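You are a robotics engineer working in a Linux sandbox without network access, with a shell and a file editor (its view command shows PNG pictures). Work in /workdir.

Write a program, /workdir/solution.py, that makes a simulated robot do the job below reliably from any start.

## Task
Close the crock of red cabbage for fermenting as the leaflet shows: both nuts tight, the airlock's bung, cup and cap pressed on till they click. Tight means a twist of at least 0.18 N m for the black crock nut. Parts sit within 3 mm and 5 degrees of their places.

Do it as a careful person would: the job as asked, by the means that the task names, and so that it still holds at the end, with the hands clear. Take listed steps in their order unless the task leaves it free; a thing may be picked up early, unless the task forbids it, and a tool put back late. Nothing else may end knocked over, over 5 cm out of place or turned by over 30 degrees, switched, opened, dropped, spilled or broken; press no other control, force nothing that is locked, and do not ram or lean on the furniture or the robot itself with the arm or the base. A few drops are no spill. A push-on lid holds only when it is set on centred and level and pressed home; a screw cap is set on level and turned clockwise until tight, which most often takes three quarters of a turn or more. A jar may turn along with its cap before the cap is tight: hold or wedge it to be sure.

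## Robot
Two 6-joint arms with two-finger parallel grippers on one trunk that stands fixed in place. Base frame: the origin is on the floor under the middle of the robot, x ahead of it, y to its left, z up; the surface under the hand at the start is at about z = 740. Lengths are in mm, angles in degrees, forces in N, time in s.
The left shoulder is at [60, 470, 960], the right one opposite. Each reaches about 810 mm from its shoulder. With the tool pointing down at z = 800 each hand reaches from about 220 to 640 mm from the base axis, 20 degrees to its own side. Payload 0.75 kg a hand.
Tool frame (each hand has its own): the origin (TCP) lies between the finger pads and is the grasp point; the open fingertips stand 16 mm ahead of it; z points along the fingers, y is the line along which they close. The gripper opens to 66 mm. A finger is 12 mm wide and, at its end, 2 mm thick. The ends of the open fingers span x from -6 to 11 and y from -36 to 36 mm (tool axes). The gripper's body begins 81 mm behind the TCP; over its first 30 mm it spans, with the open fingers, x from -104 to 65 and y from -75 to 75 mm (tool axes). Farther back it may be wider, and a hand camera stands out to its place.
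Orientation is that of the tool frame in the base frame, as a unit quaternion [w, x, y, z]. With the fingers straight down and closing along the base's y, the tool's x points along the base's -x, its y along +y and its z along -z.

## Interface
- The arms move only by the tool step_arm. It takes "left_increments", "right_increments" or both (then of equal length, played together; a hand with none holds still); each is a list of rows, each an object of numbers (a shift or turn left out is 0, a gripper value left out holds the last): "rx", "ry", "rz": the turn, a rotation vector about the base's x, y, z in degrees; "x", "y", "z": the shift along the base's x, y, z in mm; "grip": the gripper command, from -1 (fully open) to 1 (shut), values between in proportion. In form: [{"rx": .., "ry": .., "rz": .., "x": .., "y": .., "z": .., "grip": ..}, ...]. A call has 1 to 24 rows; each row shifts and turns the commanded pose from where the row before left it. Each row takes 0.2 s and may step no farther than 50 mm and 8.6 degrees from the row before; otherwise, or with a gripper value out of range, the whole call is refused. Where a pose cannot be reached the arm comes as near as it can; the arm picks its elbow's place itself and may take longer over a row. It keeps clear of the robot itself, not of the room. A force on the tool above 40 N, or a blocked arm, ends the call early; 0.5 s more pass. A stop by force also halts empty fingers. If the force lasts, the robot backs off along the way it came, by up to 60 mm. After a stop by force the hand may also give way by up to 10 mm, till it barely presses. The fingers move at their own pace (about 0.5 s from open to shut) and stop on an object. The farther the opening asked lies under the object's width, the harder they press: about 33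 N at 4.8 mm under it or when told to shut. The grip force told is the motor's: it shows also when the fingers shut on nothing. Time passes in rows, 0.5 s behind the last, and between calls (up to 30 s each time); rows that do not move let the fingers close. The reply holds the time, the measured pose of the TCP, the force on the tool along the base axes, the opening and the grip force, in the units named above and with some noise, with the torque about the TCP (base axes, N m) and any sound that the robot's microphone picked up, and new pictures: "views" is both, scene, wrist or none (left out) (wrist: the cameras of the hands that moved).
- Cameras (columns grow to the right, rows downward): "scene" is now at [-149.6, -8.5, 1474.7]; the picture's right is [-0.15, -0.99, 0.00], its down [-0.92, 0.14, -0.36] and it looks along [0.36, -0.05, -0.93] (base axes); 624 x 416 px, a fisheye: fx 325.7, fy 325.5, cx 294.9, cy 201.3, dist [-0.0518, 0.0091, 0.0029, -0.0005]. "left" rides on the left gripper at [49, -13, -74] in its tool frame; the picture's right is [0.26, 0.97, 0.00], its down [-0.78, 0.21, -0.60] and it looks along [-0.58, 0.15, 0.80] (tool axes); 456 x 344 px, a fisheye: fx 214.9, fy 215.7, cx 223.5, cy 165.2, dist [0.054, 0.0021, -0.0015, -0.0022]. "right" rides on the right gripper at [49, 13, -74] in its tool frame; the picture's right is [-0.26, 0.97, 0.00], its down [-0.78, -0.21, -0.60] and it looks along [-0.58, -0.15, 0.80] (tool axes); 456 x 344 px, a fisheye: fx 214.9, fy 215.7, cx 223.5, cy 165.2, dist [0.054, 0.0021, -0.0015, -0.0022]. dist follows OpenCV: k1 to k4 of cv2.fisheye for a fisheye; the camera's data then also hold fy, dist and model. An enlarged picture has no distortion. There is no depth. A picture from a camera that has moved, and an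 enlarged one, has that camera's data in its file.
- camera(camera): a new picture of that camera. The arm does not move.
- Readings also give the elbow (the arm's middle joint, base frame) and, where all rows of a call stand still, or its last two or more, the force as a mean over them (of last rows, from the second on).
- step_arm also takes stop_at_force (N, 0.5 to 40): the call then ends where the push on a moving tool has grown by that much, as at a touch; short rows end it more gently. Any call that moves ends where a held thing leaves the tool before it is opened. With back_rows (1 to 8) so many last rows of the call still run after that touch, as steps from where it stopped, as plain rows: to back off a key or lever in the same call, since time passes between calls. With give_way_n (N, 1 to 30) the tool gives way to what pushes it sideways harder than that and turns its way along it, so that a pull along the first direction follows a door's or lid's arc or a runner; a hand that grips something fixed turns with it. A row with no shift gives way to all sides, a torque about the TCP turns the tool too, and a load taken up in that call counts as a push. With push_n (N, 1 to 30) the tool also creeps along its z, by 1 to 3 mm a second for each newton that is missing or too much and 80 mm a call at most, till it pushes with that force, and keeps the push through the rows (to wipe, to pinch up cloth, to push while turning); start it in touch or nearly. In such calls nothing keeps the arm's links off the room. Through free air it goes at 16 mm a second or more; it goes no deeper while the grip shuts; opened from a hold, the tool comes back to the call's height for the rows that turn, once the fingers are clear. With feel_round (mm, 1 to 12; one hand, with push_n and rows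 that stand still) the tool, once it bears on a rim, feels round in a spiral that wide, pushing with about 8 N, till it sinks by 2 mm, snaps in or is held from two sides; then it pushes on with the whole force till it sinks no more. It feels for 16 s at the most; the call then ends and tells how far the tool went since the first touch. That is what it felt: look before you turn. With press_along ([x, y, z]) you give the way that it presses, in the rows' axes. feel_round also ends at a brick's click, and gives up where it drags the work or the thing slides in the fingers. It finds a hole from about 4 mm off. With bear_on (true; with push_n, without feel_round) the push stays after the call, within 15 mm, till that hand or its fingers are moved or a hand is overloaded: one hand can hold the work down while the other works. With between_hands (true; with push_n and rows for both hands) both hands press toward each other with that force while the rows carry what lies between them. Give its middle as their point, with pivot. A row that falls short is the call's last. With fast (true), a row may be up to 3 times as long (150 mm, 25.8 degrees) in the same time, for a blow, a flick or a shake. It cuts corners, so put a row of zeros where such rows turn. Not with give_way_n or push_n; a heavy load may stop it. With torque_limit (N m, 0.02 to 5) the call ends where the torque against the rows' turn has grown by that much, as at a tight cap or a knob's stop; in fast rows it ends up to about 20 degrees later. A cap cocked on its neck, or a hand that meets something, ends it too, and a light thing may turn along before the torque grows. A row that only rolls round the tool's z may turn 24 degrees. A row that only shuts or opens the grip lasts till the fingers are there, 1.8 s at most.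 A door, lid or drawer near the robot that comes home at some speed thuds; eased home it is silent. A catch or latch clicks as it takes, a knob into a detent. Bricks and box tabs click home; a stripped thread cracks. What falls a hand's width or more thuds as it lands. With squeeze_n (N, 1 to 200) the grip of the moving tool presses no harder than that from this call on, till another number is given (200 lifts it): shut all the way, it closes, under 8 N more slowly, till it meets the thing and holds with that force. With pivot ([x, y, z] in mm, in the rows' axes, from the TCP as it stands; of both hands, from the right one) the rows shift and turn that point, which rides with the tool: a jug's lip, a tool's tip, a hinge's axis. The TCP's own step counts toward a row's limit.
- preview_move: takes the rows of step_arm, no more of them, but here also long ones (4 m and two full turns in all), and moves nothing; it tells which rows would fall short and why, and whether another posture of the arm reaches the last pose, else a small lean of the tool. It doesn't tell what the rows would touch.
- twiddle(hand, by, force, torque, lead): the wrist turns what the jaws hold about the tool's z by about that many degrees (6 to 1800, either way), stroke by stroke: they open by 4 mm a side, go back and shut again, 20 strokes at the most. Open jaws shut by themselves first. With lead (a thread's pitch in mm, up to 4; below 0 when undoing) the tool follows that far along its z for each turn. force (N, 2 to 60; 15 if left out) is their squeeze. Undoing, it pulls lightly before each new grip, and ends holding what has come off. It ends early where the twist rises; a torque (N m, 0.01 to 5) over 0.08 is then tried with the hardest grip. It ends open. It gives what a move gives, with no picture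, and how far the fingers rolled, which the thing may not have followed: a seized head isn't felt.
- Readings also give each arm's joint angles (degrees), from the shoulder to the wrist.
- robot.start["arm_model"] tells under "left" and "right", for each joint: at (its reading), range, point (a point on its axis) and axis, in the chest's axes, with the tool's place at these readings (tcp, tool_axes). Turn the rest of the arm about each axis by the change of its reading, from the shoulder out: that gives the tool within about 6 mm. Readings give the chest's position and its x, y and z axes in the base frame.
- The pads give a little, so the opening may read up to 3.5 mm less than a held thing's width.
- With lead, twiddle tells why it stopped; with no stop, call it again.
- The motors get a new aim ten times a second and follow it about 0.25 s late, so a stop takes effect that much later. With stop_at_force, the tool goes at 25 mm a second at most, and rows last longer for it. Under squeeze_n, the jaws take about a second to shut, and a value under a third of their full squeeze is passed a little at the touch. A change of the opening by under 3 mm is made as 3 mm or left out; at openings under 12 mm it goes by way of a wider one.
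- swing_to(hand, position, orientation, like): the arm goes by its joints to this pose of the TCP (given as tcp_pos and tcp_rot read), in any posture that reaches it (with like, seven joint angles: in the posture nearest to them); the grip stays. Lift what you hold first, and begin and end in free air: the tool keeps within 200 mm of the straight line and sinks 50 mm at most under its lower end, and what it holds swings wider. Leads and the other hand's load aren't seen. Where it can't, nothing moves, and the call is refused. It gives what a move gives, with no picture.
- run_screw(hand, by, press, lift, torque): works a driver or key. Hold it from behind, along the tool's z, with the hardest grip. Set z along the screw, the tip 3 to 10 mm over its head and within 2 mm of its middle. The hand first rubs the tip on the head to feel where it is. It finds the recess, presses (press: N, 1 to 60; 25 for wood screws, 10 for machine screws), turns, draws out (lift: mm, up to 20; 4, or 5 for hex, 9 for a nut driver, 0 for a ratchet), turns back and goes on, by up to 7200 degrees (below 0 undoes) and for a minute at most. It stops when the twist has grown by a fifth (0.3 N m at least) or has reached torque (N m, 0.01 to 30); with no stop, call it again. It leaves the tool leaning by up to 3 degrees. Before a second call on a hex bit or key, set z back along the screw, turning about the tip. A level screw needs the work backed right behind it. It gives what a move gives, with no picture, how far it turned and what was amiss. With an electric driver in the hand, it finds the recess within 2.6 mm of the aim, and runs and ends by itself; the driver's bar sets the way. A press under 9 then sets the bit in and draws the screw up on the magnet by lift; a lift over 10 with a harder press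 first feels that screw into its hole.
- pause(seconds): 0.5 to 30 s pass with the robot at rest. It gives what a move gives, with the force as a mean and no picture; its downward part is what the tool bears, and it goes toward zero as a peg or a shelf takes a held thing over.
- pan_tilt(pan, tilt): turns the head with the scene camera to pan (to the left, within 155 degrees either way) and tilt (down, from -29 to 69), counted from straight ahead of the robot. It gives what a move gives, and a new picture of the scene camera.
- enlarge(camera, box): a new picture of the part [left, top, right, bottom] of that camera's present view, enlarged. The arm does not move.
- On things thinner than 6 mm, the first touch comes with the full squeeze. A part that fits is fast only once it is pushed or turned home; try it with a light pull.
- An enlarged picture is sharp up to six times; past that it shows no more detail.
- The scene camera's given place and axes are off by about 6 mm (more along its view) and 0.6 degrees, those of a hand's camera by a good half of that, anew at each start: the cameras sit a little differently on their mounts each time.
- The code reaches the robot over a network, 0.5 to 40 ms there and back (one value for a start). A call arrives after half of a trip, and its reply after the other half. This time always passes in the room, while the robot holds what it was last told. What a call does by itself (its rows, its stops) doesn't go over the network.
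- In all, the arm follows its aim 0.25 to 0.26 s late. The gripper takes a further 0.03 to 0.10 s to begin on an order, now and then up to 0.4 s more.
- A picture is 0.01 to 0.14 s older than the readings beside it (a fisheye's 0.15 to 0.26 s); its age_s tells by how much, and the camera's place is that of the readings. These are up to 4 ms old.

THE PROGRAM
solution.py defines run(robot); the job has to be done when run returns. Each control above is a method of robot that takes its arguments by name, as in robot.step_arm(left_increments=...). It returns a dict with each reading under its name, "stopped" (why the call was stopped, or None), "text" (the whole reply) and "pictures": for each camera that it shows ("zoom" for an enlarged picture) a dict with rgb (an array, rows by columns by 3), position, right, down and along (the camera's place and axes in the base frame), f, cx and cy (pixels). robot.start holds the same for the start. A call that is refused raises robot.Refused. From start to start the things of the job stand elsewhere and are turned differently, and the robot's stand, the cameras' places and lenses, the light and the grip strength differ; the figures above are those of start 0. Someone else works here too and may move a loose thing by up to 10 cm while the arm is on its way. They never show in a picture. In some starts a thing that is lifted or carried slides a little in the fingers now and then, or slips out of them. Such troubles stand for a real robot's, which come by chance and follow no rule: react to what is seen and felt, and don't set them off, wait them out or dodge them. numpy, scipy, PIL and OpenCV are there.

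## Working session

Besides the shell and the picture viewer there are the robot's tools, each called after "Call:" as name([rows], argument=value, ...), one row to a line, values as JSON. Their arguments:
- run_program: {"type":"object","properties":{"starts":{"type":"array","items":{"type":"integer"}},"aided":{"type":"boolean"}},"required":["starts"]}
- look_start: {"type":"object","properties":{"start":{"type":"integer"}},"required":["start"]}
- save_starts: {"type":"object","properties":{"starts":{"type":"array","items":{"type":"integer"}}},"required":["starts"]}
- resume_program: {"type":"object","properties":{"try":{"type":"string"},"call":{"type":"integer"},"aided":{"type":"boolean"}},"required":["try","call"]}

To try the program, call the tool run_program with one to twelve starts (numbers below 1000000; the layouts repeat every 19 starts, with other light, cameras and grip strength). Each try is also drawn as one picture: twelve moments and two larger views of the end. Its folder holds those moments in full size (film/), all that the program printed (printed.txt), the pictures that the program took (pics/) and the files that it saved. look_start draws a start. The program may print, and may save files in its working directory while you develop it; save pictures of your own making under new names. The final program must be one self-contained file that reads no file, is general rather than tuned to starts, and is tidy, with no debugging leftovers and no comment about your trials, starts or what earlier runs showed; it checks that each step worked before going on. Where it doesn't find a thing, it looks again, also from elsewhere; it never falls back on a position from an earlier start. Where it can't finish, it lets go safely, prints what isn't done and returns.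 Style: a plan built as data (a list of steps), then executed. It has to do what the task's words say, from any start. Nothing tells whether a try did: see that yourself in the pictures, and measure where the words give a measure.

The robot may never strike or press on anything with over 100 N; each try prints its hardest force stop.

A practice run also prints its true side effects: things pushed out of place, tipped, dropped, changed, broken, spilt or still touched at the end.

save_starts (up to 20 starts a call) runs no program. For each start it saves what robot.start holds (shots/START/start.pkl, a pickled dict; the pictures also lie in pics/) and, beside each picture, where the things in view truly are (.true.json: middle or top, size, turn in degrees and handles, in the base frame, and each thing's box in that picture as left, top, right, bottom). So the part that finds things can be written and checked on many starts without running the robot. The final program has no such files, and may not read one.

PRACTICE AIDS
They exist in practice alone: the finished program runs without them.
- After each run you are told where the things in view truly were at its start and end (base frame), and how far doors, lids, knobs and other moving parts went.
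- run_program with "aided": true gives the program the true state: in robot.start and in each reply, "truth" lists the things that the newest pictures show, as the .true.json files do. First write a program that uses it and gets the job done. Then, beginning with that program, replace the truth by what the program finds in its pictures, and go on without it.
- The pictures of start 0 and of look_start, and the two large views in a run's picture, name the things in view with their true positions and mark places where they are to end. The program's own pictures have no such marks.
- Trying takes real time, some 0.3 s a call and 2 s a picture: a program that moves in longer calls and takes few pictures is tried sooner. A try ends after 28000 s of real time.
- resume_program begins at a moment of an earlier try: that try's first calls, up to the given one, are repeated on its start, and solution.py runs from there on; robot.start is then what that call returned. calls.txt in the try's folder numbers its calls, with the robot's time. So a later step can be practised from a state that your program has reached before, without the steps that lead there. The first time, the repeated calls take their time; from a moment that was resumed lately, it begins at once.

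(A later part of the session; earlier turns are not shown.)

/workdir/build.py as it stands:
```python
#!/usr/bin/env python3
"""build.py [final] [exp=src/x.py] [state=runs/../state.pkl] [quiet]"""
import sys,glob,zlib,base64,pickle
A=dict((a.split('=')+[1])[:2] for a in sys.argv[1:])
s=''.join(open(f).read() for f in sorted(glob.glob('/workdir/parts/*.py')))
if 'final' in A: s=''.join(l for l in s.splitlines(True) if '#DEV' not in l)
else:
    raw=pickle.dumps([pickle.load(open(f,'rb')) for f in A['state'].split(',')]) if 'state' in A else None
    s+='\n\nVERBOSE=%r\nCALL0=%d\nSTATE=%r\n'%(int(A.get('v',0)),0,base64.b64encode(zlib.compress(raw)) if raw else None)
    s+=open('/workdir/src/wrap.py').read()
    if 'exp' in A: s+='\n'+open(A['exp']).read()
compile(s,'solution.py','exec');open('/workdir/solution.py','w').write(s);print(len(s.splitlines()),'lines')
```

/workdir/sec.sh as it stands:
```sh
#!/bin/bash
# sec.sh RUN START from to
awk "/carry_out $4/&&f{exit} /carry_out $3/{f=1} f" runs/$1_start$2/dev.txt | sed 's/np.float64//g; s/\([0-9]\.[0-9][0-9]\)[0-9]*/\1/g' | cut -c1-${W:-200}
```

Call:
run_program(starts=[1047,1048,1049,1050,1051,1052,1053,1054,1055,1056,1057,1058], aided=true)

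```text
start 1047: the program ran to its end; ended at 293 s after 270 calls; force stops 0; side effects: none; picture: runs/054_start1047/film.png
truly, at the start (base frame, mm): red cabbage crock middle [581.0, 195.0, 806.0], turned -94.0 degrees; cabbage press middle [419.0, 440.0, 761.0], turned -87.0 degrees; crock weight middle [396.0, 302.0, 752.0], turned 23.0 degrees; crock gasket middle [607.0, 418.0, 744.0], turned -95.0 degrees; crock lid middle [613.0, -81.0, 754.0], turned 2.0 degrees; airlock float middle [363.0, -59.0, 759.0], turned 89.0 degrees; black crock nut middle [434.0, 134.0, 749.0], turned 21.0 degrees; black crock nut middle [362.0, 173.0, 749.0], turned 169.0 degrees; airlock bung middle [565.0, 43.0, 752.0], turned 179.0 degrees; airlock cup middle [431.0, -35.0, 760.0], turned 4.0 degrees; airlock cap middle [384.0, -130.0, 750.0], turned -118.0 degrees; airlock holder middle [410.0, 25.0, 750.0], turned -90.0 degrees
truly, at the end (base frame, mm): red cabbage crock middle [581.0, 195.0, 806.0], turned -94.0 degrees; cabbage press middle [580.0, 195.0, 816.0], turned -173.0 degrees; crock weight middle [580.0, 197.0, 812.0], turned 80.0 degrees; crock gasket middle [607.0, 418.0, 744.0], turned -95.0 degrees; crock lid middle [613.0, -81.0, 754.0], turned 2.0 degrees; airlock float middle [363.0, -59.0, 759.0], turned 89.0 degrees; black crock nut middle [434.0, 134.0, 749.0], turned 21.0 degrees; black crock nut middle [362.0, 173.0, 749.0], turned 169.0 degrees; airlock bung middle [565.0, 43.0, 752.0], turned 179.0 degrees; airlock cup middle [431.0, -35.0, 760.0], turned 4.0 degrees; airlock cap middle [384.0, -130.0, 750.0], turned -118.0 degrees
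Trouble: the left arm was stopped: stopped in row 8 (left hand): the held thing left the tool; the commanded pose is now the measured one

start 1048: the program ran to its end; ended at 238 s after 219 calls; force stops 0; side effects: none; picture: runs/054_start1048/film.png
truly, at the start (base frame, mm): red cabbage crock middle [475.0, 70.0, 806.0], turned -90.0 degrees; cabbage press middle [298.0, 315.0, 761.0], turned -91.0 degrees; crock weight middle [321.0, 197.0, 752.0], turned -70.0 degrees; crock gasket middle [502.0, 302.0, 744.0], turned 51.0 degrees; crock lid middle [513.0, -156.0, 754.0], turned 2.0 degrees; airlock float middle [362.0, -68.0, 759.0], turned 119.0 degrees; black crock nut middle [286.0, 86.0, 749.0], turned -68.0 degrees; black crock nut middle [357.0, 27.0, 749.0], turned -15.0 degrees; airlock bung middle [345.0, 100.0, 752.0], turned -121.0 degrees; airlock cup middle [282.0, -150.0, 760.0], turned 141.0 degrees; airlock cap middle [316.0, -211.0, 750.0], turned -20.0 degrees; airlock holder middle [297.0, -58.0, 750.0], turned -82.0 degrees; fermenting crock leaflet middle [677.0, 80.0, 943.0], turned -90.0 degrees
truly, at the end (base frame, mm): red cabbage crock middle [475.0, 70.0, 806.0], turned -90.0 degrees; cabbage press middle [475.0, 70.0, 816.0], turned -31.0 degrees; crock weight middle [474.0, 70.0, 812.0], turned -25.0 degrees; crock gasket middle [502.0, 302.0, 744.0], turned 51.0 degrees; crock lid middle [513.0, -156.0, 754.0], turned 2.0 degrees; airlock float middle [362.0, -68.0, 759.0], turned 119.0 degrees; black crock nut middle [286.0, 86.0, 749.0], turned -68.0 degrees; black crock nut middle [357.0, 27.0, 749.0], turned -15.0 degrees; airlock bung middle [345.0, 100.0, 752.0], turned -121.0 degrees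; airlock cup middle [282.0, -150.0, 760.0], turned 141.0 degrees; airlock cap middle [316.0, -211.0, 750.0], turned -20.0 degrees

start 1049: the program ran to its end; ended at 248 s after 236 calls; force stops 0; side effects: none; picture: runs/054_start1049/film.png
truly, at the start (base frame, mm): red cabbage crock middle [564.0, 79.0, 806.0], turned -92.0 degrees; cabbage press middle [417.0, 330.0, 761.0], turned -94.0 degrees; crock weight middle [410.0, 223.0, 752.0], turned -84.0 degrees; crock gasket middle [573.0, 295.0, 744.0], turned -88.0 degrees; crock lid middle [593.0, -152.0, 754.0], turned -3.0 degrees; airlock float middle [357.0, -134.0, 759.0], turned 122.0 degrees; black crock nut middle [405.0, 4.0, 749.0], turned 174.0 degrees; black crock nut middle [431.0, 94.0, 749.0], turned -82.0 degrees; airlock bung middle [442.0, -217.0, 752.0], turned 79.0 degrees; airlock cup middle [415.0, -88.0, 776.0], turned -80.0 degrees; airlock cap middle [375.0, -214.0, 750.0], turned 30.0 degrees; airlock holder middle [415.0, -88.0, 750.0], turned -80.0 degrees
truly, at the end (base frame, mm): red cabbage crock middle [564.0, 79.0, 806.0], turned -92.0 degrees; cabbage press middle [564.0, 80.0, 816.0], turned -50.0 degrees; crock weight middle [564.0, 79.0, 812.0], turned -21.0 degrees; crock gasket middle [573.0, 295.0, 744.0], turned -88.0 degrees; crock lid middle [593.0, -152.0, 754.0], turned -3.0 degrees; airlock float middle [357.0, -134.0, 759.0], turned 122.0 degrees; black crock nut middle [405.0, 4.0, 749.0], turned 174.0 degrees; black crock nut middle [431.0, 94.0, 749.0], turned -82.0 degrees; airlock bung middle [442.0, -217.0, 752.0], turned 79.0 degrees; airlock cup middle [415.0, -88.0, 776.0], turned -80.0 degrees; airlock cap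 middle [375.0, -214.0, 750.0], turned 30.0 degrees

start 1050: the program ran to its end; ended at 277 s after 265 calls; force stops 0; side effects: none; picture: runs/054_start1050/film.png
truly, at the start (base frame, mm): red cabbage crock middle [532.0, -47.0, 806.0], turned -88.0 degrees; cabbage press middle [392.0, 229.0, 761.0], turned 176.0 degrees; crock weight middle [369.0, 104.0, 752.0], turned -6.0 degrees; crock gasket middle [558.0, 202.0, 744.0], turned -90.0 degrees; crock lid middle [555.0, -276.0, 754.0], turned -3.0 degrees; airlock float middle [411.0, -259.0, 759.0], turned 10.0 degrees; black crock nut middle [383.0, -27.0, 749.0], turned -167.0 degrees; black crock nut middle [445.0, 127.0, 749.0], turned -118.0 degrees; airlock bung middle [322.0, 0.0, 752.0], turned 175.0 degrees; airlock cup middle [329.0, -192.0, 764.0], turned -120.0 degrees; airlock cap middle [345.0, -329.0, 750.0], turned -44.0 degrees; airlock holder middle [371.0, -180.0, 750.0], turned -74.0 degrees; fermenting crock leaflet middle [729.0, -30.0, 943.0], turned -90.0 degrees
truly, at the end (base frame, mm): red cabbage crock middle [532.0, -47.0, 806.0], turned -88.0 degrees; cabbage press middle [532.0, -47.0, 816.0], turned 99.0 degrees; crock weight middle [533.0, -47.0, 812.0], turned -30.0 degrees; crock gasket middle [558.0, 202.0, 744.0], turned -90.0 degrees; crock lid middle [555.0, -276.0, 754.0], turned -3.0 degrees; airlock float middle [411.0, -259.0, 759.0], turned 10.0 degrees; black crock nut middle [383.0, -27.0, 749.0], turned -167.0 degrees; black crock nut middle [445.0, 127.0, 749.0], turned -118.0 degrees; airlock bung middle [322.0, 0.0, 752.0], turned 175.0 degrees; airlock cup middle [329.0, -192.0, 764.0], turned -120.0 degrees; airlock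 cap middle [345.0, -329.0, 750.0], turned -44.0 degrees
truly, parts that move: light switch rocker turns from -7 (shut) to 7 (open) degrees: 7 at the start, 7 to 7 on the way, 7 at the end

start 1051: the program ran to its end; ended at 251 s after 256 calls; force stops 0; side effects: none; picture: runs/054_start1051/film.png
truly, at the start (base frame, mm): red cabbage crock middle [473.0, 79.0, 806.0], turned -92.0 degrees; cabbage press middle [342.0, 331.0, 761.0], turned -88.0 degrees; crock weight middle [329.0, 195.0, 752.0], turned -45.0 degrees; crock gasket middle [519.0, 290.0, 744.0], turned -95.0 degrees; crock lid middle [497.0, -151.0, 754.0], turned -7.0 degrees; airlock float middle [349.0, -213.0, 759.0], turned -175.0 degrees; black crock nut middle [340.0, 115.0, 749.0], turned -4.0 degrees; black crock nut middle [265.0, -9.0, 749.0], turned 102.0 degrees; airlock bung middle [330.0, 30.0, 752.0], turned -169.0 degrees; airlock cup middle [315.0, -145.0, 776.0], turned -67.0 degrees; airlock cap middle [282.0, -221.0, 750.0], turned 83.0 degrees; airlock holder middle [315.0, -145.0, 750.0], turned -67.0 degrees; fermenting crock leaflet middle [678.0, 77.0, 943.0], turned -89.0 degrees
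truly, at the end (base frame, mm): red cabbage crock middle [473.0, 79.0, 806.0], turned -92.0 degrees; cabbage press middle [473.0, 80.0, 816.0], turned -164.0 degrees; crock weight middle [474.0, 80.0, 812.0], turned -81.0 degrees; crock gasket middle [519.0, 290.0, 744.0], turned -95.0 degrees; crock lid middle [497.0, -151.0, 754.0], turned -7.0 degrees; airlock float middle [349.0, -213.0, 759.0], turned -175.0 degrees; black crock nut middle [340.0, 115.0, 749.0], turned -4.0 degrees; black crock nut middle [265.0, -9.0, 749.0], turned 102.0 degrees; airlock bung middle [330.0, 30.0, 752.0], turned -169.0 degrees; airlock cup middle [315.0, -145.0, 776.0], turned -67.0 degrees; airlock cap middle [282.0, -221.0, 750.0], turned 83.0 degrees

start 1052: the program ran to its end; ended at 252 s after 227 calls; force stops 0; side effects: none; picture: runs/054_start1052/film.png
truly, at the start (base frame, mm): red cabbage crock middle [525.0, 20.0, 806.0], turned -90.0 degrees; cabbage press middle [376.0, 275.0, 761.0], turned -85.0 degrees; crock weight middle [380.0, 94.0, 752.0], turned -82.0 degrees; crock gasket middle [546.0, 261.0, 744.0], turned 90.0 degrees; crock lid middle [542.0, -215.0, 754.0], turned 1.0 degrees; airlock float middle [408.0, -61.0, 759.0], turned 178.0 degrees; black crock nut middle [293.0, 174.0, 749.0], turned -82.0 degrees; black crock nut middle [403.0, 159.0, 749.0], turned 155.0 degrees; airlock bung middle [374.0, 12.0, 752.0], turned 138.0 degrees; airlock cup middle [383.0, -134.0, 776.0], turned -90.0 degrees; airlock cap middle [343.0, -241.0, 750.0], turned -128.0 degrees; airlock holder middle [383.0, -134.0, 750.0], turned -90.0 degrees; fermenting crock leaflet middle [746.0, 16.0, 943.0], turned -92.0 degrees
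truly, at the end (base frame, mm): red cabbage crock middle [525.0, 20.0, 806.0], turned -90.0 degrees; cabbage press middle [525.0, 20.0, 816.0], turned -160.0 degrees; crock weight middle [526.0, 20.0, 812.0], turned -32.0 degrees; crock gasket middle [546.0, 261.0, 744.0], turned 90.0 degrees; crock lid middle [542.0, -215.0, 754.0], turned 1.0 degrees; airlock float middle [408.0, -61.0, 759.0], turned 178.0 degrees; black crock nut middle [293.0, 174.0, 749.0], turned -82.0 degrees; black crock nut middle [403.0, 159.0, 749.0], turned 155.0 degrees; airlock bung middle [374.0, 12.0, 752.0], turned 138.0 degrees; airlock cup middle [383.0, -134.0, 776.0], turned -90.0 degrees; airlock cap middle [343.0, -241.0, 750.0], turned -128.0 degrees

start 1053: the program ran to its end; ended at 246 s after 235 calls; force stops 0; side effects: none; picture: runs/054_start1053/film.png
truly, at the start (base frame, mm): red cabbage crock middle [516.0, 118.0, 806.0], turned -85.0 degrees; cabbage press middle [398.0, 383.0, 761.0], turned -98.0 degrees; crock weight middle [353.0, 237.0, 752.0], turned -16.0 degrees; crock gasket middle [558.0, 352.0, 744.0], turned -90.0 degrees; crock lid middle [550.0, -108.0, 754.0], turned -1.0 degrees; airlock float middle [307.0, 42.0, 759.0], turned 76.0 degrees; black crock nut middle [362.0, 55.0, 749.0], turned 83.0 degrees; black crock nut middle [359.0, 122.0, 749.0], turned 60.0 degrees; airlock bung middle [385.0, -117.0, 752.0], turned 16.0 degrees; airlock cup middle [315.0, -18.0, 764.0], turned -175.0 degrees; airlock cap middle [344.0, -193.0, 750.0], turned 78.0 degrees; airlock holder middle [360.0, -21.0, 750.0], turned -73.0 degrees; fermenting crock leaflet middle [732.0, 127.0, 943.0], turned -90.0 degrees
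truly, at the end (base frame, mm): red cabbage crock middle [516.0, 118.0, 806.0], turned -85.0 degrees; cabbage press middle [514.0, 118.0, 816.0], turned -62.0 degrees; crock weight middle [514.0, 118.0, 812.0], turned 69.0 degrees; crock gasket middle [558.0, 352.0, 744.0], turned -90.0 degrees; crock lid middle [550.0, -108.0, 754.0], turned -1.0 degrees; airlock float middle [307.0, 42.0, 759.0], turned 76.0 degrees; black crock nut middle [362.0, 55.0, 749.0], turned 83.0 degrees; black crock nut middle [359.0, 122.0, 749.0], turned 60.0 degrees; airlock bung middle [385.0, -117.0, 752.0], turned 16.0 degrees; airlock cup middle [315.0, -18.0, 764.0], turned -175.0 degrees; airlock cap middle [344.0, -193.0, 750.0], turned 78.0 degrees

start 1054: the program ran to its end; ended at 243 s after 230 calls; force stops 0; side effects: none; picture: runs/054_start1054/film.png
truly, at the start (base frame, mm): red cabbage crock middle [469.0, 183.0, 806.0], turned 82.0 degrees; cabbage press middle [326.0, 436.0, 761.0], turned 176.0 degrees; crock weight middle [301.0, 319.0, 752.0], turned 2.0 degrees; crock gasket middle [494.0, 413.0, 744.0], turned -93.0 degrees; crock lid middle [490.0, -68.0, 754.0], turned -5.0 degrees; airlock float middle [280.0, -91.0, 759.0], turned -55.0 degrees; black crock nut middle [276.0, 117.0, 749.0], turned -105.0 degrees; black crock nut middle [303.0, -38.0, 749.0], turned -93.0 degrees; airlock bung middle [337.0, 128.0, 752.0], turned -60.0 degrees; airlock cup middle [298.0, 217.0, 760.0], turned 120.0 degrees; airlock cap middle [318.0, -148.0, 750.0], turned 97.0 degrees; airlock holder middle [310.0, 25.0, 750.0], turned -90.0 degrees; fermenting crock leaflet middle [687.0, 177.0, 943.0], turned -92.0 degrees
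truly, at the end (base frame, mm): red cabbage crock middle [469.0, 183.0, 806.0], turned 82.0 degrees; cabbage press middle [469.0, 183.0, 816.0], turned 144.0 degrees; crock weight middle [468.0, 183.0, 812.0], turned -10.0 degrees; crock gasket middle [494.0, 413.0, 744.0], turned -93.0 degrees; crock lid middle [490.0, -68.0, 754.0], turned -5.0 degrees; airlock float middle [280.0, -91.0, 759.0], turned -55.0 degrees; black crock nut middle [276.0, 117.0, 749.0], turned -105.0 degrees; black crock nut middle [303.0, -38.0, 749.0], turned -93.0 degrees; airlock bung middle [337.0, 128.0, 752.0], turned -60.0 degrees; airlock cup middle [298.0, 217.0, 760.0], turned 120.0 degrees; airlock cap middle [318.0, -148.0, 750.0], turned 97.0 degrees
truly, parts that move: light switch rocker turns from -7 (shut) to 7 (open) degrees: 7 at the start, 7 to 7 on the way, 7 at the end

start 1055: the program ran to its end; ended at 256 s after 246 calls; force stops 0; side effects: none; picture: runs/054_start1055/film.png
truly, at the start (base frame, mm): red cabbage crock middle [525.0, 70.0, 806.0], turned -90.0 degrees; cabbage press middle [401.0, 327.0, 761.0], turned -90.0 degrees; crock weight middle [390.0, 135.0, 752.0], turned 18.0 degrees; crock gasket middle [558.0, 302.0, 744.0], turned -90.0 degrees; crock lid middle [539.0, -171.0, 754.0], turned -3.0 degrees; airlock float middle [339.0, 56.0, 759.0], turned -28.0 degrees; black crock nut middle [397.0, 218.0, 749.0], turned 72.0 degrees; black crock nut middle [324.0, 230.0, 749.0], turned 89.0 degrees; airlock bung middle [358.0, -10.0, 752.0], turned 147.0 degrees; airlock cup middle [301.0, -119.0, 761.0], turned -138.0 degrees; airlock cap middle [359.0, -227.0, 750.0], turned -139.0 degrees; airlock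 holder middle [349.0, -117.0, 750.0], turned -102.0 degrees; fermenting crock leaflet middle [730.0, 71.0, 943.0], turned -92.0 degrees
truly, at the end (base frame, mm): red cabbage crock middle [525.0, 70.0, 806.0], turned -90.0 degrees; cabbage press middle [525.0, 69.0, 816.0], turned -165.0 degrees; crock weight middle [526.0, 70.0, 812.0], turned -12.0 degrees; crock gasket middle [558.0, 302.0, 744.0], turned -90.0 degrees; crock lid middle [539.0, -171.0, 754.0], turned -3.0 degrees; airlock float middle [339.0, 56.0, 759.0], turned -28.0 degrees; black crock nut middle [397.0, 218.0, 749.0], turned 72.0 degrees; black crock nut middle [324.0, 230.0, 749.0], turned 89.0 degrees; airlock bung middle [358.0, -10.0, 752.0], turned 147.0 degrees; airlock cup middle [301.0, -119.0, 761.0], turned -138.0 degrees; airlock cap middle [359.0, -227.0, 750.0], turned -139.0 degrees

start 1056: the program ran to its end; ended at 259 s after 239 calls; force stops 0; side effects: none; picture: runs/054_start1056/film.png
truly, at the start (base frame, mm): red cabbage crock middle [529.0, -25.0, 806.0], turned -95.0 degrees; cabbage press middle [369.0, 197.0, 761.0], turned 56.0 degrees; crock weight middle [375.0, 72.0, 752.0], turned -92.0 degrees; crock gasket middle [561.0, 204.0, 744.0], turned -92.0 degrees; crock lid middle [542.0, -273.0, 754.0], turned -5.0 degrees; airlock float middle [312.0, -174.0, 759.0], turned -60.0 degrees; black crock nut middle [383.0, -210.0, 749.0], turned -94.0 degrees; black crock nut middle [336.0, 3.0, 749.0], turned 122.0 degrees; airlock bung middle [369.0, -65.0, 752.0], turned 177.0 degrees; airlock cup middle [373.0, -147.0, 776.0], turned -76.0 degrees; airlock cap middle [378.0, -310.0, 750.0], turned 12.0 degrees; airlock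 holder middle [373.0, -147.0, 750.0], turned -76.0 degrees; fermenting crock leaflet middle [729.0, -30.0, 943.0], turned -90.0 degrees
truly, at the end (base frame, mm): red cabbage crock middle [529.0, -25.0, 806.0], turned -95.0 degrees; cabbage press middle [528.0, -25.0, 816.0], turned 130.0 degrees; crock weight middle [528.0, -26.0, 812.0], turned -122.0 degrees; crock gasket middle [561.0, 204.0, 744.0], turned -92.0 degrees; crock lid middle [542.0, -273.0, 754.0], turned -5.0 degrees; airlock float middle [312.0, -174.0, 759.0], turned -60.0 degrees; black crock nut middle [383.0, -210.0, 749.0], turned -94.0 degrees; black crock nut middle [336.0, 3.0, 749.0], turned 122.0 degrees; airlock bung middle [369.0, -65.0, 752.0], turned 177.0 degrees; airlock cup middle [373.0, -147.0, 776.0], turned -76.0 degrees; airlock cap middle [378.0, -310.0, 750.0], turned 12.0 degrees
truly, parts that move: light switch rocker turns from -7 (shut) to 7 (open) degrees: 7 at the start, 7 to 7 on the way, 7 at the end

start 1057: the program ran to its end; ended at 401 s after 319 calls; force stops 0; side effects: none; picture: runs/054_start1057/film.png
truly, at the start (base frame, mm): red cabbage crock middle [575.0, -30.0, 806.0], turned -90.0 degrees; cabbage press middle [429.0, 231.0, 761.0], turned -47.0 degrees; crock weight middle [406.0, 80.0, 752.0], turned -99.0 degrees; crock gasket middle [608.0, 202.0, 744.0], turned -90.0 degrees; crock lid middle [598.0, -247.0, 754.0], turned -9.0 degrees; airlock float middle [428.0, -75.0, 759.0], turned 51.0 degrees; black crock nut middle [497.0, 106.0, 749.0], turned -3.0 degrees; black crock nut middle [429.0, 5.0, 749.0], turned 139.0 degrees; airlock bung middle [372.0, -98.0, 752.0], turned -177.0 degrees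; airlock cup middle [404.0, -162.0, 776.0], turned -85.0 degrees; airlock cap middle [431.0, -320.0, 750.0], turned 27.0 degrees; airlock holder middle [404.0, -162.0, 750.0], turned -85.0 degrees; fermenting crock leaflet middle [766.0, -35.0, 943.0], turned -90.0 degrees
truly, at the end (base frame, mm): red cabbage crock middle [575.0, -30.0, 806.0], turned -90.0 degrees; cabbage press middle [575.0, -30.0, 816.0], turned -87.0 degrees; crock weight middle [574.0, -31.0, 812.0], turned -84.0 degrees; crock gasket middle [608.0, 202.0, 744.0], turned -90.0 degrees; crock lid middle [598.0, -247.0, 754.0], turned -9.0 degrees; airlock float middle [428.0, -75.0, 759.0], turned 51.0 degrees; black crock nut middle [497.0, 106.0, 749.0], turned -3.0 degrees; black crock nut middle [429.0, 5.0, 749.0], turned 139.0 degrees; airlock bung middle [372.0, -98.0, 752.0], turned -177.0 degrees; airlock cup middle [404.0, -162.0, 776.0], turned -85.0 degrees; airlock cap middle [431.0, -320.0, 750.0], turned 27.0 degrees

start 1058: the program ran to its end; ended at 237 s after 222 calls; force stops 0; side effects: none; picture: runs/054_start1058/film.png
truly, at the start (base frame, mm): red cabbage crock middle [473.0, 141.0, 806.0], turned -93.0 degrees; cabbage press middle [343.0, 383.0, 761.0], turned -90.0 degrees; crock weight middle [335.0, 254.0, 752.0], turned -83.0 degrees; crock gasket middle [504.0, 355.0, 744.0], turned 94.0 degrees; crock lid middle [502.0, -133.0, 754.0], turned 0.0 degrees; airlock float middle [276.0, -72.0, 759.0], turned 37.0 degrees; black crock nut middle [338.0, 163.0, 749.0], turned -70.0 degrees; black crock nut middle [269.0, 257.0, 749.0], turned 63.0 degrees; airlock bung middle [348.0, 110.0, 752.0], turned -93.0 degrees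; airlock cup middle [324.0, 11.0, 776.0], turned -91.0 degrees; airlock cap middle [316.0, -153.0, 750.0], turned -6.0 degrees; airlock holder middle [324.0, 11.0, 750.0], turned -91.0 degrees; fermenting crock leaflet middle [685.0, 124.0, 943.0], turned -92.0 degrees
truly, at the end (base frame, mm): red cabbage crock middle [473.0, 141.0, 806.0], turned -93.0 degrees; cabbage press middle [472.0, 141.0, 816.0], turned -118.0 degrees; crock weight middle [472.0, 142.0, 812.0], turned -55.0 degrees; crock gasket middle [504.0, 355.0, 744.0], turned 94.0 degrees; crock lid middle [502.0, -133.0, 754.0], turned 0.0 degrees; airlock float middle [276.0, -72.0, 759.0], turned 37.0 degrees; black crock nut middle [338.0, 163.0, 749.0], turned -70.0 degrees; black crock nut middle [269.0, 257.0, 749.0], turned 63.0 degrees; airlock bung middle [348.0, 110.0, 752.0], turned -93.0 degrees; airlock cup middle [324.0, 11.0, 776.0], turned -91.0 degrees; airlock cap middle [316.0, -153.0, 750.0], turned -6.0 degrees
```

```bash
cd /workdir; python3 tmp/wr.py 054 weight; for r in 052 054; do for s in 1047 1057; do echo "== $r $s"; W=170 ./sec.sh $r $s press gasket | grep -v "^offset\|vs truth\|centre" | head -50; done; done
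```

```text
1047 l z [ 2.  -1.1 -9.7] y [ 5.1  8.6] w 53>63 tcp moved [ 1.   0.2 -0.1] bel tilt [ 0.1 -0.4] t 2 h 814.0 in [ 0.  1.] out [-1.  2.] press [-1.  0.] [-1.  0.]
1048 l z [ 1.7 -1.1 -9.8] y [ 6.9  7.2] w 53>66 tcp moved [-1.2  1.3 -3.8] bel tilt [ 0.1  0. ] t 2 h 817.0 in [ 0. -1.] out [-1.  0.] press [ 0.  0.] [ 0.  0.]
1049 l z [ 3.5 -1.4 -9.3] y [ 5.4  8.3] w 52>66 tcp moved [ 0.5 -1.2 -0.2] bel tilt [ 0.7 -0.4] t 2 h 816.0 in [-1.  0.] out [ 0.  0.] press [-1.  1.] [ 0.  1.]
1050 r z [ 3.5 -3.5 -8.7] y [-6.9 -7.3] w 53>60 tcp moved [ 1.7 -1.4  2.3] bel tilt [-1.1  0.3] t 0 h 816.0 in [ 0.  1.] out [ 1. -0.] press [ 1. -0.] [ 0. -0.]
1051 l z [ 0.4 -1.5 -9.9] y [ 7.4  6.7] w 52>66 tcp moved [ 0.   0.5 -0.6] bel tilt [ 0.3 -0.7] t 1 h 814.0 in [ 1.  1.] out [ 1.  1.] press [ 0.  1.] [ 0.  1.]
1052 l z [ 2.9 -2.1 -9.3] y [ 6.4  7.7] w 53>62 tcp moved [ 0.1  0.3 -3.8] bel tilt [ 0.1 -0.5] t 2 h 817.0 in [ 1.  1.] out [ 1.  0.] press [ 0.  0.] [ 0.  0.]
1053 l z [ 2.4 -1.3 -9.6] y [ 3.8  9.2] w 53>66 tcp moved [-0.1  0.1 -1.5] bel tilt [-0.5  0.1] t 1 h 817.0 in [-1.  0.] out [-2.  0.] press [-2.  0.] [-2.  0.]
1054 l z [ -0.    0.6 -10. ] y [ 7.1  7. ] w 52>66 tcp moved [-1.2  0.6 -2.5] bel tilt [-0.2 -0.4] t 1 h 816.0 in [ 1.  0.] out [-1.  0.] press [ 1.  0.] [ 0.  0.]
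1055 l z [ 2.5 -2.2 -9.4] y [ 6.3  7.7] w 53>62 tcp moved [ 0.7  0.7 -0.6] bel tilt [ 0.4 -0.3] t 2 h 815.0 in [ 1.  0.] out [ 1.  0.] press [ 0. -1.] [ 0. -1.]
1056 r z [ 3.3 -2.4 -9.1] y [-6.2 -7.9] w 53>62 tcp moved [-0.2 -0.  -0.5] bel tilt [-0.1 -0.3] t 1 h 814.0 in [-1. -0.] out [-1.  1.] press [ 0. -0.] [-1. -0.]
1057 r z [ 3.6 -3.4 -8.7] y [-6.8 -7.3] w 53>62 tcp moved [ 0.2 -0.  -2.7] bel tilt [ 0.  -0.1] t 1 h 818.0 in [ 0.  1.] out [-1.  1.] press [ 0. -0.] [ 0. -0.]
1058 l z [  0.    0.3 -10. ] y [ 6.8  7.3] w 52>66 tcp moved [-0.4  0.  -0.8] bel tilt [-0.5 -0.1] t 1 h 818.0 in [ 0. -1.] out [-1.  1.] press [-1.  0.] [-1.  0.]
== 052 1047
>> 68 carry_out press
>> 68 survey 
   v0069 scene lea:0.88(11.1,0.1) cro:0.78(3.3,0.0) lid:0.75(1.7,0.0) pre:0.87(0.7,0.0) gas:0.69(0.2,0.1) wei:0.82(0.4,0.0) cap:0.83(1.8,0.0) bun:0.76(2.1,0.0) lef:0.85(1
   v0070 scene cro:0.71(1.0,0.0) cro:0.71(1.0,0.0)
>> 70 pick left press
   v0075 left pre:0.75(51.8,0.8)
   v0078 left pre:0.89(0.2,0.2)
   v0084 left pre:0.87(1.1,0.4)
gripped press 16.4 33.1
   v0088 left pre:0.89(0.6,0.1)
>> 91 check left press
   v0092 scene pre:0.89(1.3,0.3) cro:0.68(0.2,0.1)
   v0093 left pre:0.86(0.2,0.1)
   v0094 left cro:0.76(1.3,0.3)
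>> 95 check left press
   v0096 scene pre:0.92(0.6,0.1) cro:0.67(0.3,0.0)
   v0097 left pre:0.85(0.1,0.1)
   v0098 left cro:0.77(0.4,0.1)
>> 102 check left press
   v0103 scene pre:0.90(0.7,0.1) cro:0.67(1.0,0.0)
   v0104 left pre:0.85(0.1,0.1)
   v0105 left cro:0.73(0.6,0.1)
>> 133 check left press
   v0134 scene pre:0.67(0.5,0.0) cro:0.64(0.9,0.1)
   v0135 left pre:0.88(0.1,0.1)
   v0136 left cro:0.74(0.1,0.1)
>> 136 leave left press
   v0139 left pre:0.70(4.4,1.3)
laid press [  0.47   0.32  56.54  -0.18  -0.03 -50.28] [(0.69), (0.93)]
   v0141 left pre:0.93(2.8,1.2)
>> 141 carry_out weight
>> 141 survey 
   v0145 scene lea:0.88(10.2,0.1) CRO:0.78(2.3,0.1) lid:0.75(1.6,0.0) gas:0.72(0.4,0.0) wei:0.82(0.4,0.0) cap:0.83(1.8,0.0) bun:0.76(2.0,0.0) lef:0.85(1.2,0.1) rig:0.86(1
   v0146 scene CRO:0.70(1.6,0.1) cro:0.62(1.2,0.0) pre:0.88(0.8,0.1)
>> 146 pick left weight
   v0151 left wei:0.87(2.0,0.8)
   v0154 left wei:0.86(0.5,0.3)
   v0159 left wei:0.79(1.1,1.2)
gripped weight 53.2 32.9
   v0164 left wei:0.70(1.5,1.2)
>> 168 check left weight
   v0169 scene wei:0.57(10.6,0.1) CRO:0.71(0.2,0.1) pre:0.86(1.2,0.0)
   v0170 left wei:0.74(0.3,0.3)
   v0171 left CRO:0.78(1.1,0.2)
   v0172 left pre:0.90(1.1,0.1)
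>> 173 check left weight
   v0174 scene wei:0.58(6.1,0.0) CRO:0.68(1.1,0.0) pre:0.85(1.7,0.0)
   v0175 left wei:0.71(0.2,0.5)
   v0176 left CRO:0.76(0.3,0.1)
   v0177 left pre:0.88(0.5,0.1)
== 052 1057
>> 68 carry_out press
>> 68 survey 
   v0069 scene lea:0.82(9.1,0.2) cro:0.76(2.2,0.0) lid:0.72(1.6,0.0) pre:0.86(0.8,0.0) gas:0.80(2.1,0.0) wei:0.81(0.1,0.0) cap:0.84(2.1,0.0) bun:0.47(2.7,0.1) lef:0.78(2.
   v0070 scene hol:0.78(2.3,0.0)
   v0071 scene cro:0.75(0.4,0.0) cro:0.75(0.4,0.0)
>> 71 pick left weight
   v0077 left wei:0.89(1.2,0.5)
   v0080 left wei:0.86(1.0,0.5)
   v0086 left wei:0.83(0.6,0.8)
gripped weight 53.4 33.1
   MOVED weight [406.0, 80.0, 752.0] -> [404.0, 83.0, 788.0] between 90 and 91
   v0092 left wei:0.80(1.0,1.0)
>> 92 set_down left
   MOVED weight [405.0, 82.0, 789.0] -> [358.0, -27.0, 800.0] between 93 and 94
   MOVED weight [358.0, -27.0, 800.0] -> [358.0, -27.0, 771.0] between 94 and 95
   MOVED weight [358.0, -27.0, 771.0] -> [357.0, -25.0, 764.0] between 95 and 96
   MOVED weight [357.0, -25.0, 764.0] -> [358.0, -27.0, 760.0] between 96 and 97
   MOVED weight [358.0, -27.0, 760.0] -> [358.0, -27.0, 755.0] between 97 and 98
   v0105 left wei:0.83(0.9,0.4)
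laid weight [358.29 -32.42 741.06  -0.53   0.1   -5.03] [(0.83), (0.83)]
   v0107 left wei:0.84(0.8,0.8)
>> 107 survey 
   v0111 scene lea:0.82(8.5,0.1) cro:0.77(2.1,0.0) lid:0.73(1.6,0.0) pre:0.87(0.7,0.0) gas:0.80(2.1,0.0) wei:0.77(1.6,0.1) cap:0.83(2.3,0.0) bun:0.53(2.0,0.0) lef:0.78(1.
   v0112 scene hol:0.78(2.1,0.1)
   v0113 scene cro:0.75(0.2,0.0) cro:0.75(0.2,0.0)
>> 113 pick left press
   v0118 left pre:0.95(0.5,0.2)
   v0121 left pre:0.94(0.3,0.1)
   v0127 left pre:0.93(1.1,0.1)
gripped press 16.8 33.3
   v0130 left pre:0.94(0.7,0.2)
>> 130 set_down left
   v0143 left pre:0.93(1.5,0.2)
laid press [380.06 104.1  741.19  -0.16   0.12 -25.17] [(0.92), (0.94)]
   v0145 left pre:0.94(0.4,0.1)
>> 145 survey 
   v0149 scene lea:0.82(8.1,0.1) cro:0.76(2.1,0.0) lid:0.75(1.2,0.0) pre:0.88(0.8,0.1) gas:0.80(2.1,0.0) wei:0.76(1.7,0.0) cap:0.83(2.2,0.0) bun:0.50(2.3,0.0) lef:0.76(1.
   v0150 scene hol:0.75(2.1,0.1)
   v0151 scene cro:0.75(0.2,0.0) cro:0.75(0.2,0.0)
>> 151 pick right press
   v0158 right pre:0.93(1.6,0.4)
   v0161 right pre:0.90(0.6,0.1)
   v0170 right pre:0.78(1.1,0.5)
gripped press 16.5 33.1
   v0176 right pre:0.82(1.0,0.2)
>> 179 check right press
   v0180 scene pre:0.88(0.5,0.2) cro:0.74(1.3,0.0)
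   v0181 right pre:0.73(0.1,0.0)
   v0182 right cro:0.76(1.5,0.3)
>> 183 check right press
== 054 1047
>> 68 carry_out press
>> 68 survey 
>> 70 pick left press
gripped press 16.4 32.9
   [87 step_arm] stopped in row 8 (left hand): the held thing left the tool; the commanded pose is now the measured one
Trouble: the left arm was stopped: stopped in row 8 (left hand): the held thing left the tool; the commanded pose is now the measured one
>> 87 recover 
>> 90 survey 
   spot scene press #0 0.87 merit 1.05 q 0.79 sup 57 [416. 442. 758.] 0
>> 96 pick left press
gripped press 16.4 32.9
>> 117 check left press
>> 121 check left press
>> 129 check left press
>> 160 check left press
>> 170 check left press
>> 173 leave left press
laid press [  -0.83   -0.04   56.29   -0.07   -0.41 -170.18] [(0.92), (0.93)]
>> 178 carry_out weight
>> 178 survey 
>> 183 pick left weight
gripped weight 53.2 33.2
>> 209 check left weight
>> 214 check left weight
>> 225 check left weight
>> 244 check left weight
>> 253 check left weight
>> 257 leave left weight
laid weight [ -1.18   1.8    5.18  -0.71  -0.22 139.9 ] [(0.48), (0.53)]
>> 262 survey 
CPU 32 s
== 054 1057
>> 69 carry_out press
>> 69 survey 
>> 72 pick left weight
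gripped weight 52.8 32.8
   MOVED weight [406.0, 80.0, 752.0] -> [405.0, 82.0, 790.0] between 89 and 90
>> 91 set_down left
   MOVED weight [405.0, 82.0, 791.0] -> [359.0, -28.0, 800.0] between 92 and 93
   MOVED weight [359.0, -28.0, 800.0] -> [359.0, -31.0, 774.0] between 93 and 94
   MOVED weight [359.0, -29.0, 771.0] -> [358.0, -26.0, 763.0] between 96 and 97
   MOVED weight [358.0, -26.0, 763.0] -> [358.0, -25.0, 757.0] between 97 and 98
   MOVED weight [358.0, -25.0, 757.0] -> [360.0, -28.0, 754.0] between 98 and 99
laid weight [358.08 -33.51 741.65  -0.37   0.49 -14.78] [(0.80), (0.75)]
>> 108 survey 
>> 114 pick left press
gripped press 16.5 32.4
>> 133 set_down left
laid press [380.94 101.78 741.74  -0.24   0.09 -14.92] [(0.93), (0.94)]
>> 148 survey 
>> 154 pick right press
gripped press 16.5 33.1
>> 178 check right press
>> 182 check right press
>> 190 check right press
>> 222 check right press
>> 227 check right press
>> 230 leave right press
laid press [  -0.02    0.35   56.06    0.19   -0.36 -129.94] [(0.92), (0.91)]
>> 235 carry_out weight
>> 235 survey 
>> 241 pick right weight
gripped weight 52.8 33.3
>> 265 check right weight
>> 270 check right weight
>> 277 check right weight
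>> 301 check right weight
>> 305 leave right weight
laid weight [ 0.48 -0.55  6.54 -0.07  1.58 55.21] [(0.48), (0.45)]
>> 310 survey 
CPU 90 s
```

```bash
cd /workdir && python3 build.py final && diff solution.py old/final_053.py; cp solution.py old/final_055.py; cp -r parts old/parts_055
```

```text
1938 lines
344c344
<         ((0.08, 0.18, 0.17), 0, 30, 16), Grip(54, 8, (19,)), 0.12, rests=(0, 90)),
---
>         ((0.08, 0.18, 0.17), 0, 30, 16), Grip(54, 8, (14,)), 0.12, rests=(0, 90)),
1529c1529
<     Step('lay', 'weight', 'press', shift(z=5.07), entry=37, drop=5, play=1),
---
>     Step('lay', 'weight', 'press', shift(z=5.07), entry=37, drop=11, play=1),
1531c1531
<     Step('lay', 'lid', 'crock', shift(z=108.9), entry=23.9),
---
>     Step('lay', 'lid', 'crock', shift(z=108.8), entry=23.9),
1537c1537
<     Step('press_home', 'bung', 'lid', shift(z=16.1), entry=13.1, stop=8),
---
>     Step('press_home', 'bung', 'lid', shift(z=15.4), entry=13.1, stop=8),
1539,1540c1539,1540
<     Step('lay', 'float', 'cup', shift(z=28), entry=34, drop=13, play=1),
<     Step('press_home', 'cap', 'cup', shift(z=52.3), entry=10, stop=3),
---
>     Step('lay', 'float', 'cup', shift(z=29), entry=33, drop=12, play=1),
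>     Step('press_home', 'cap', 'cup', shift(z=52), entry=10, stop=3),
```

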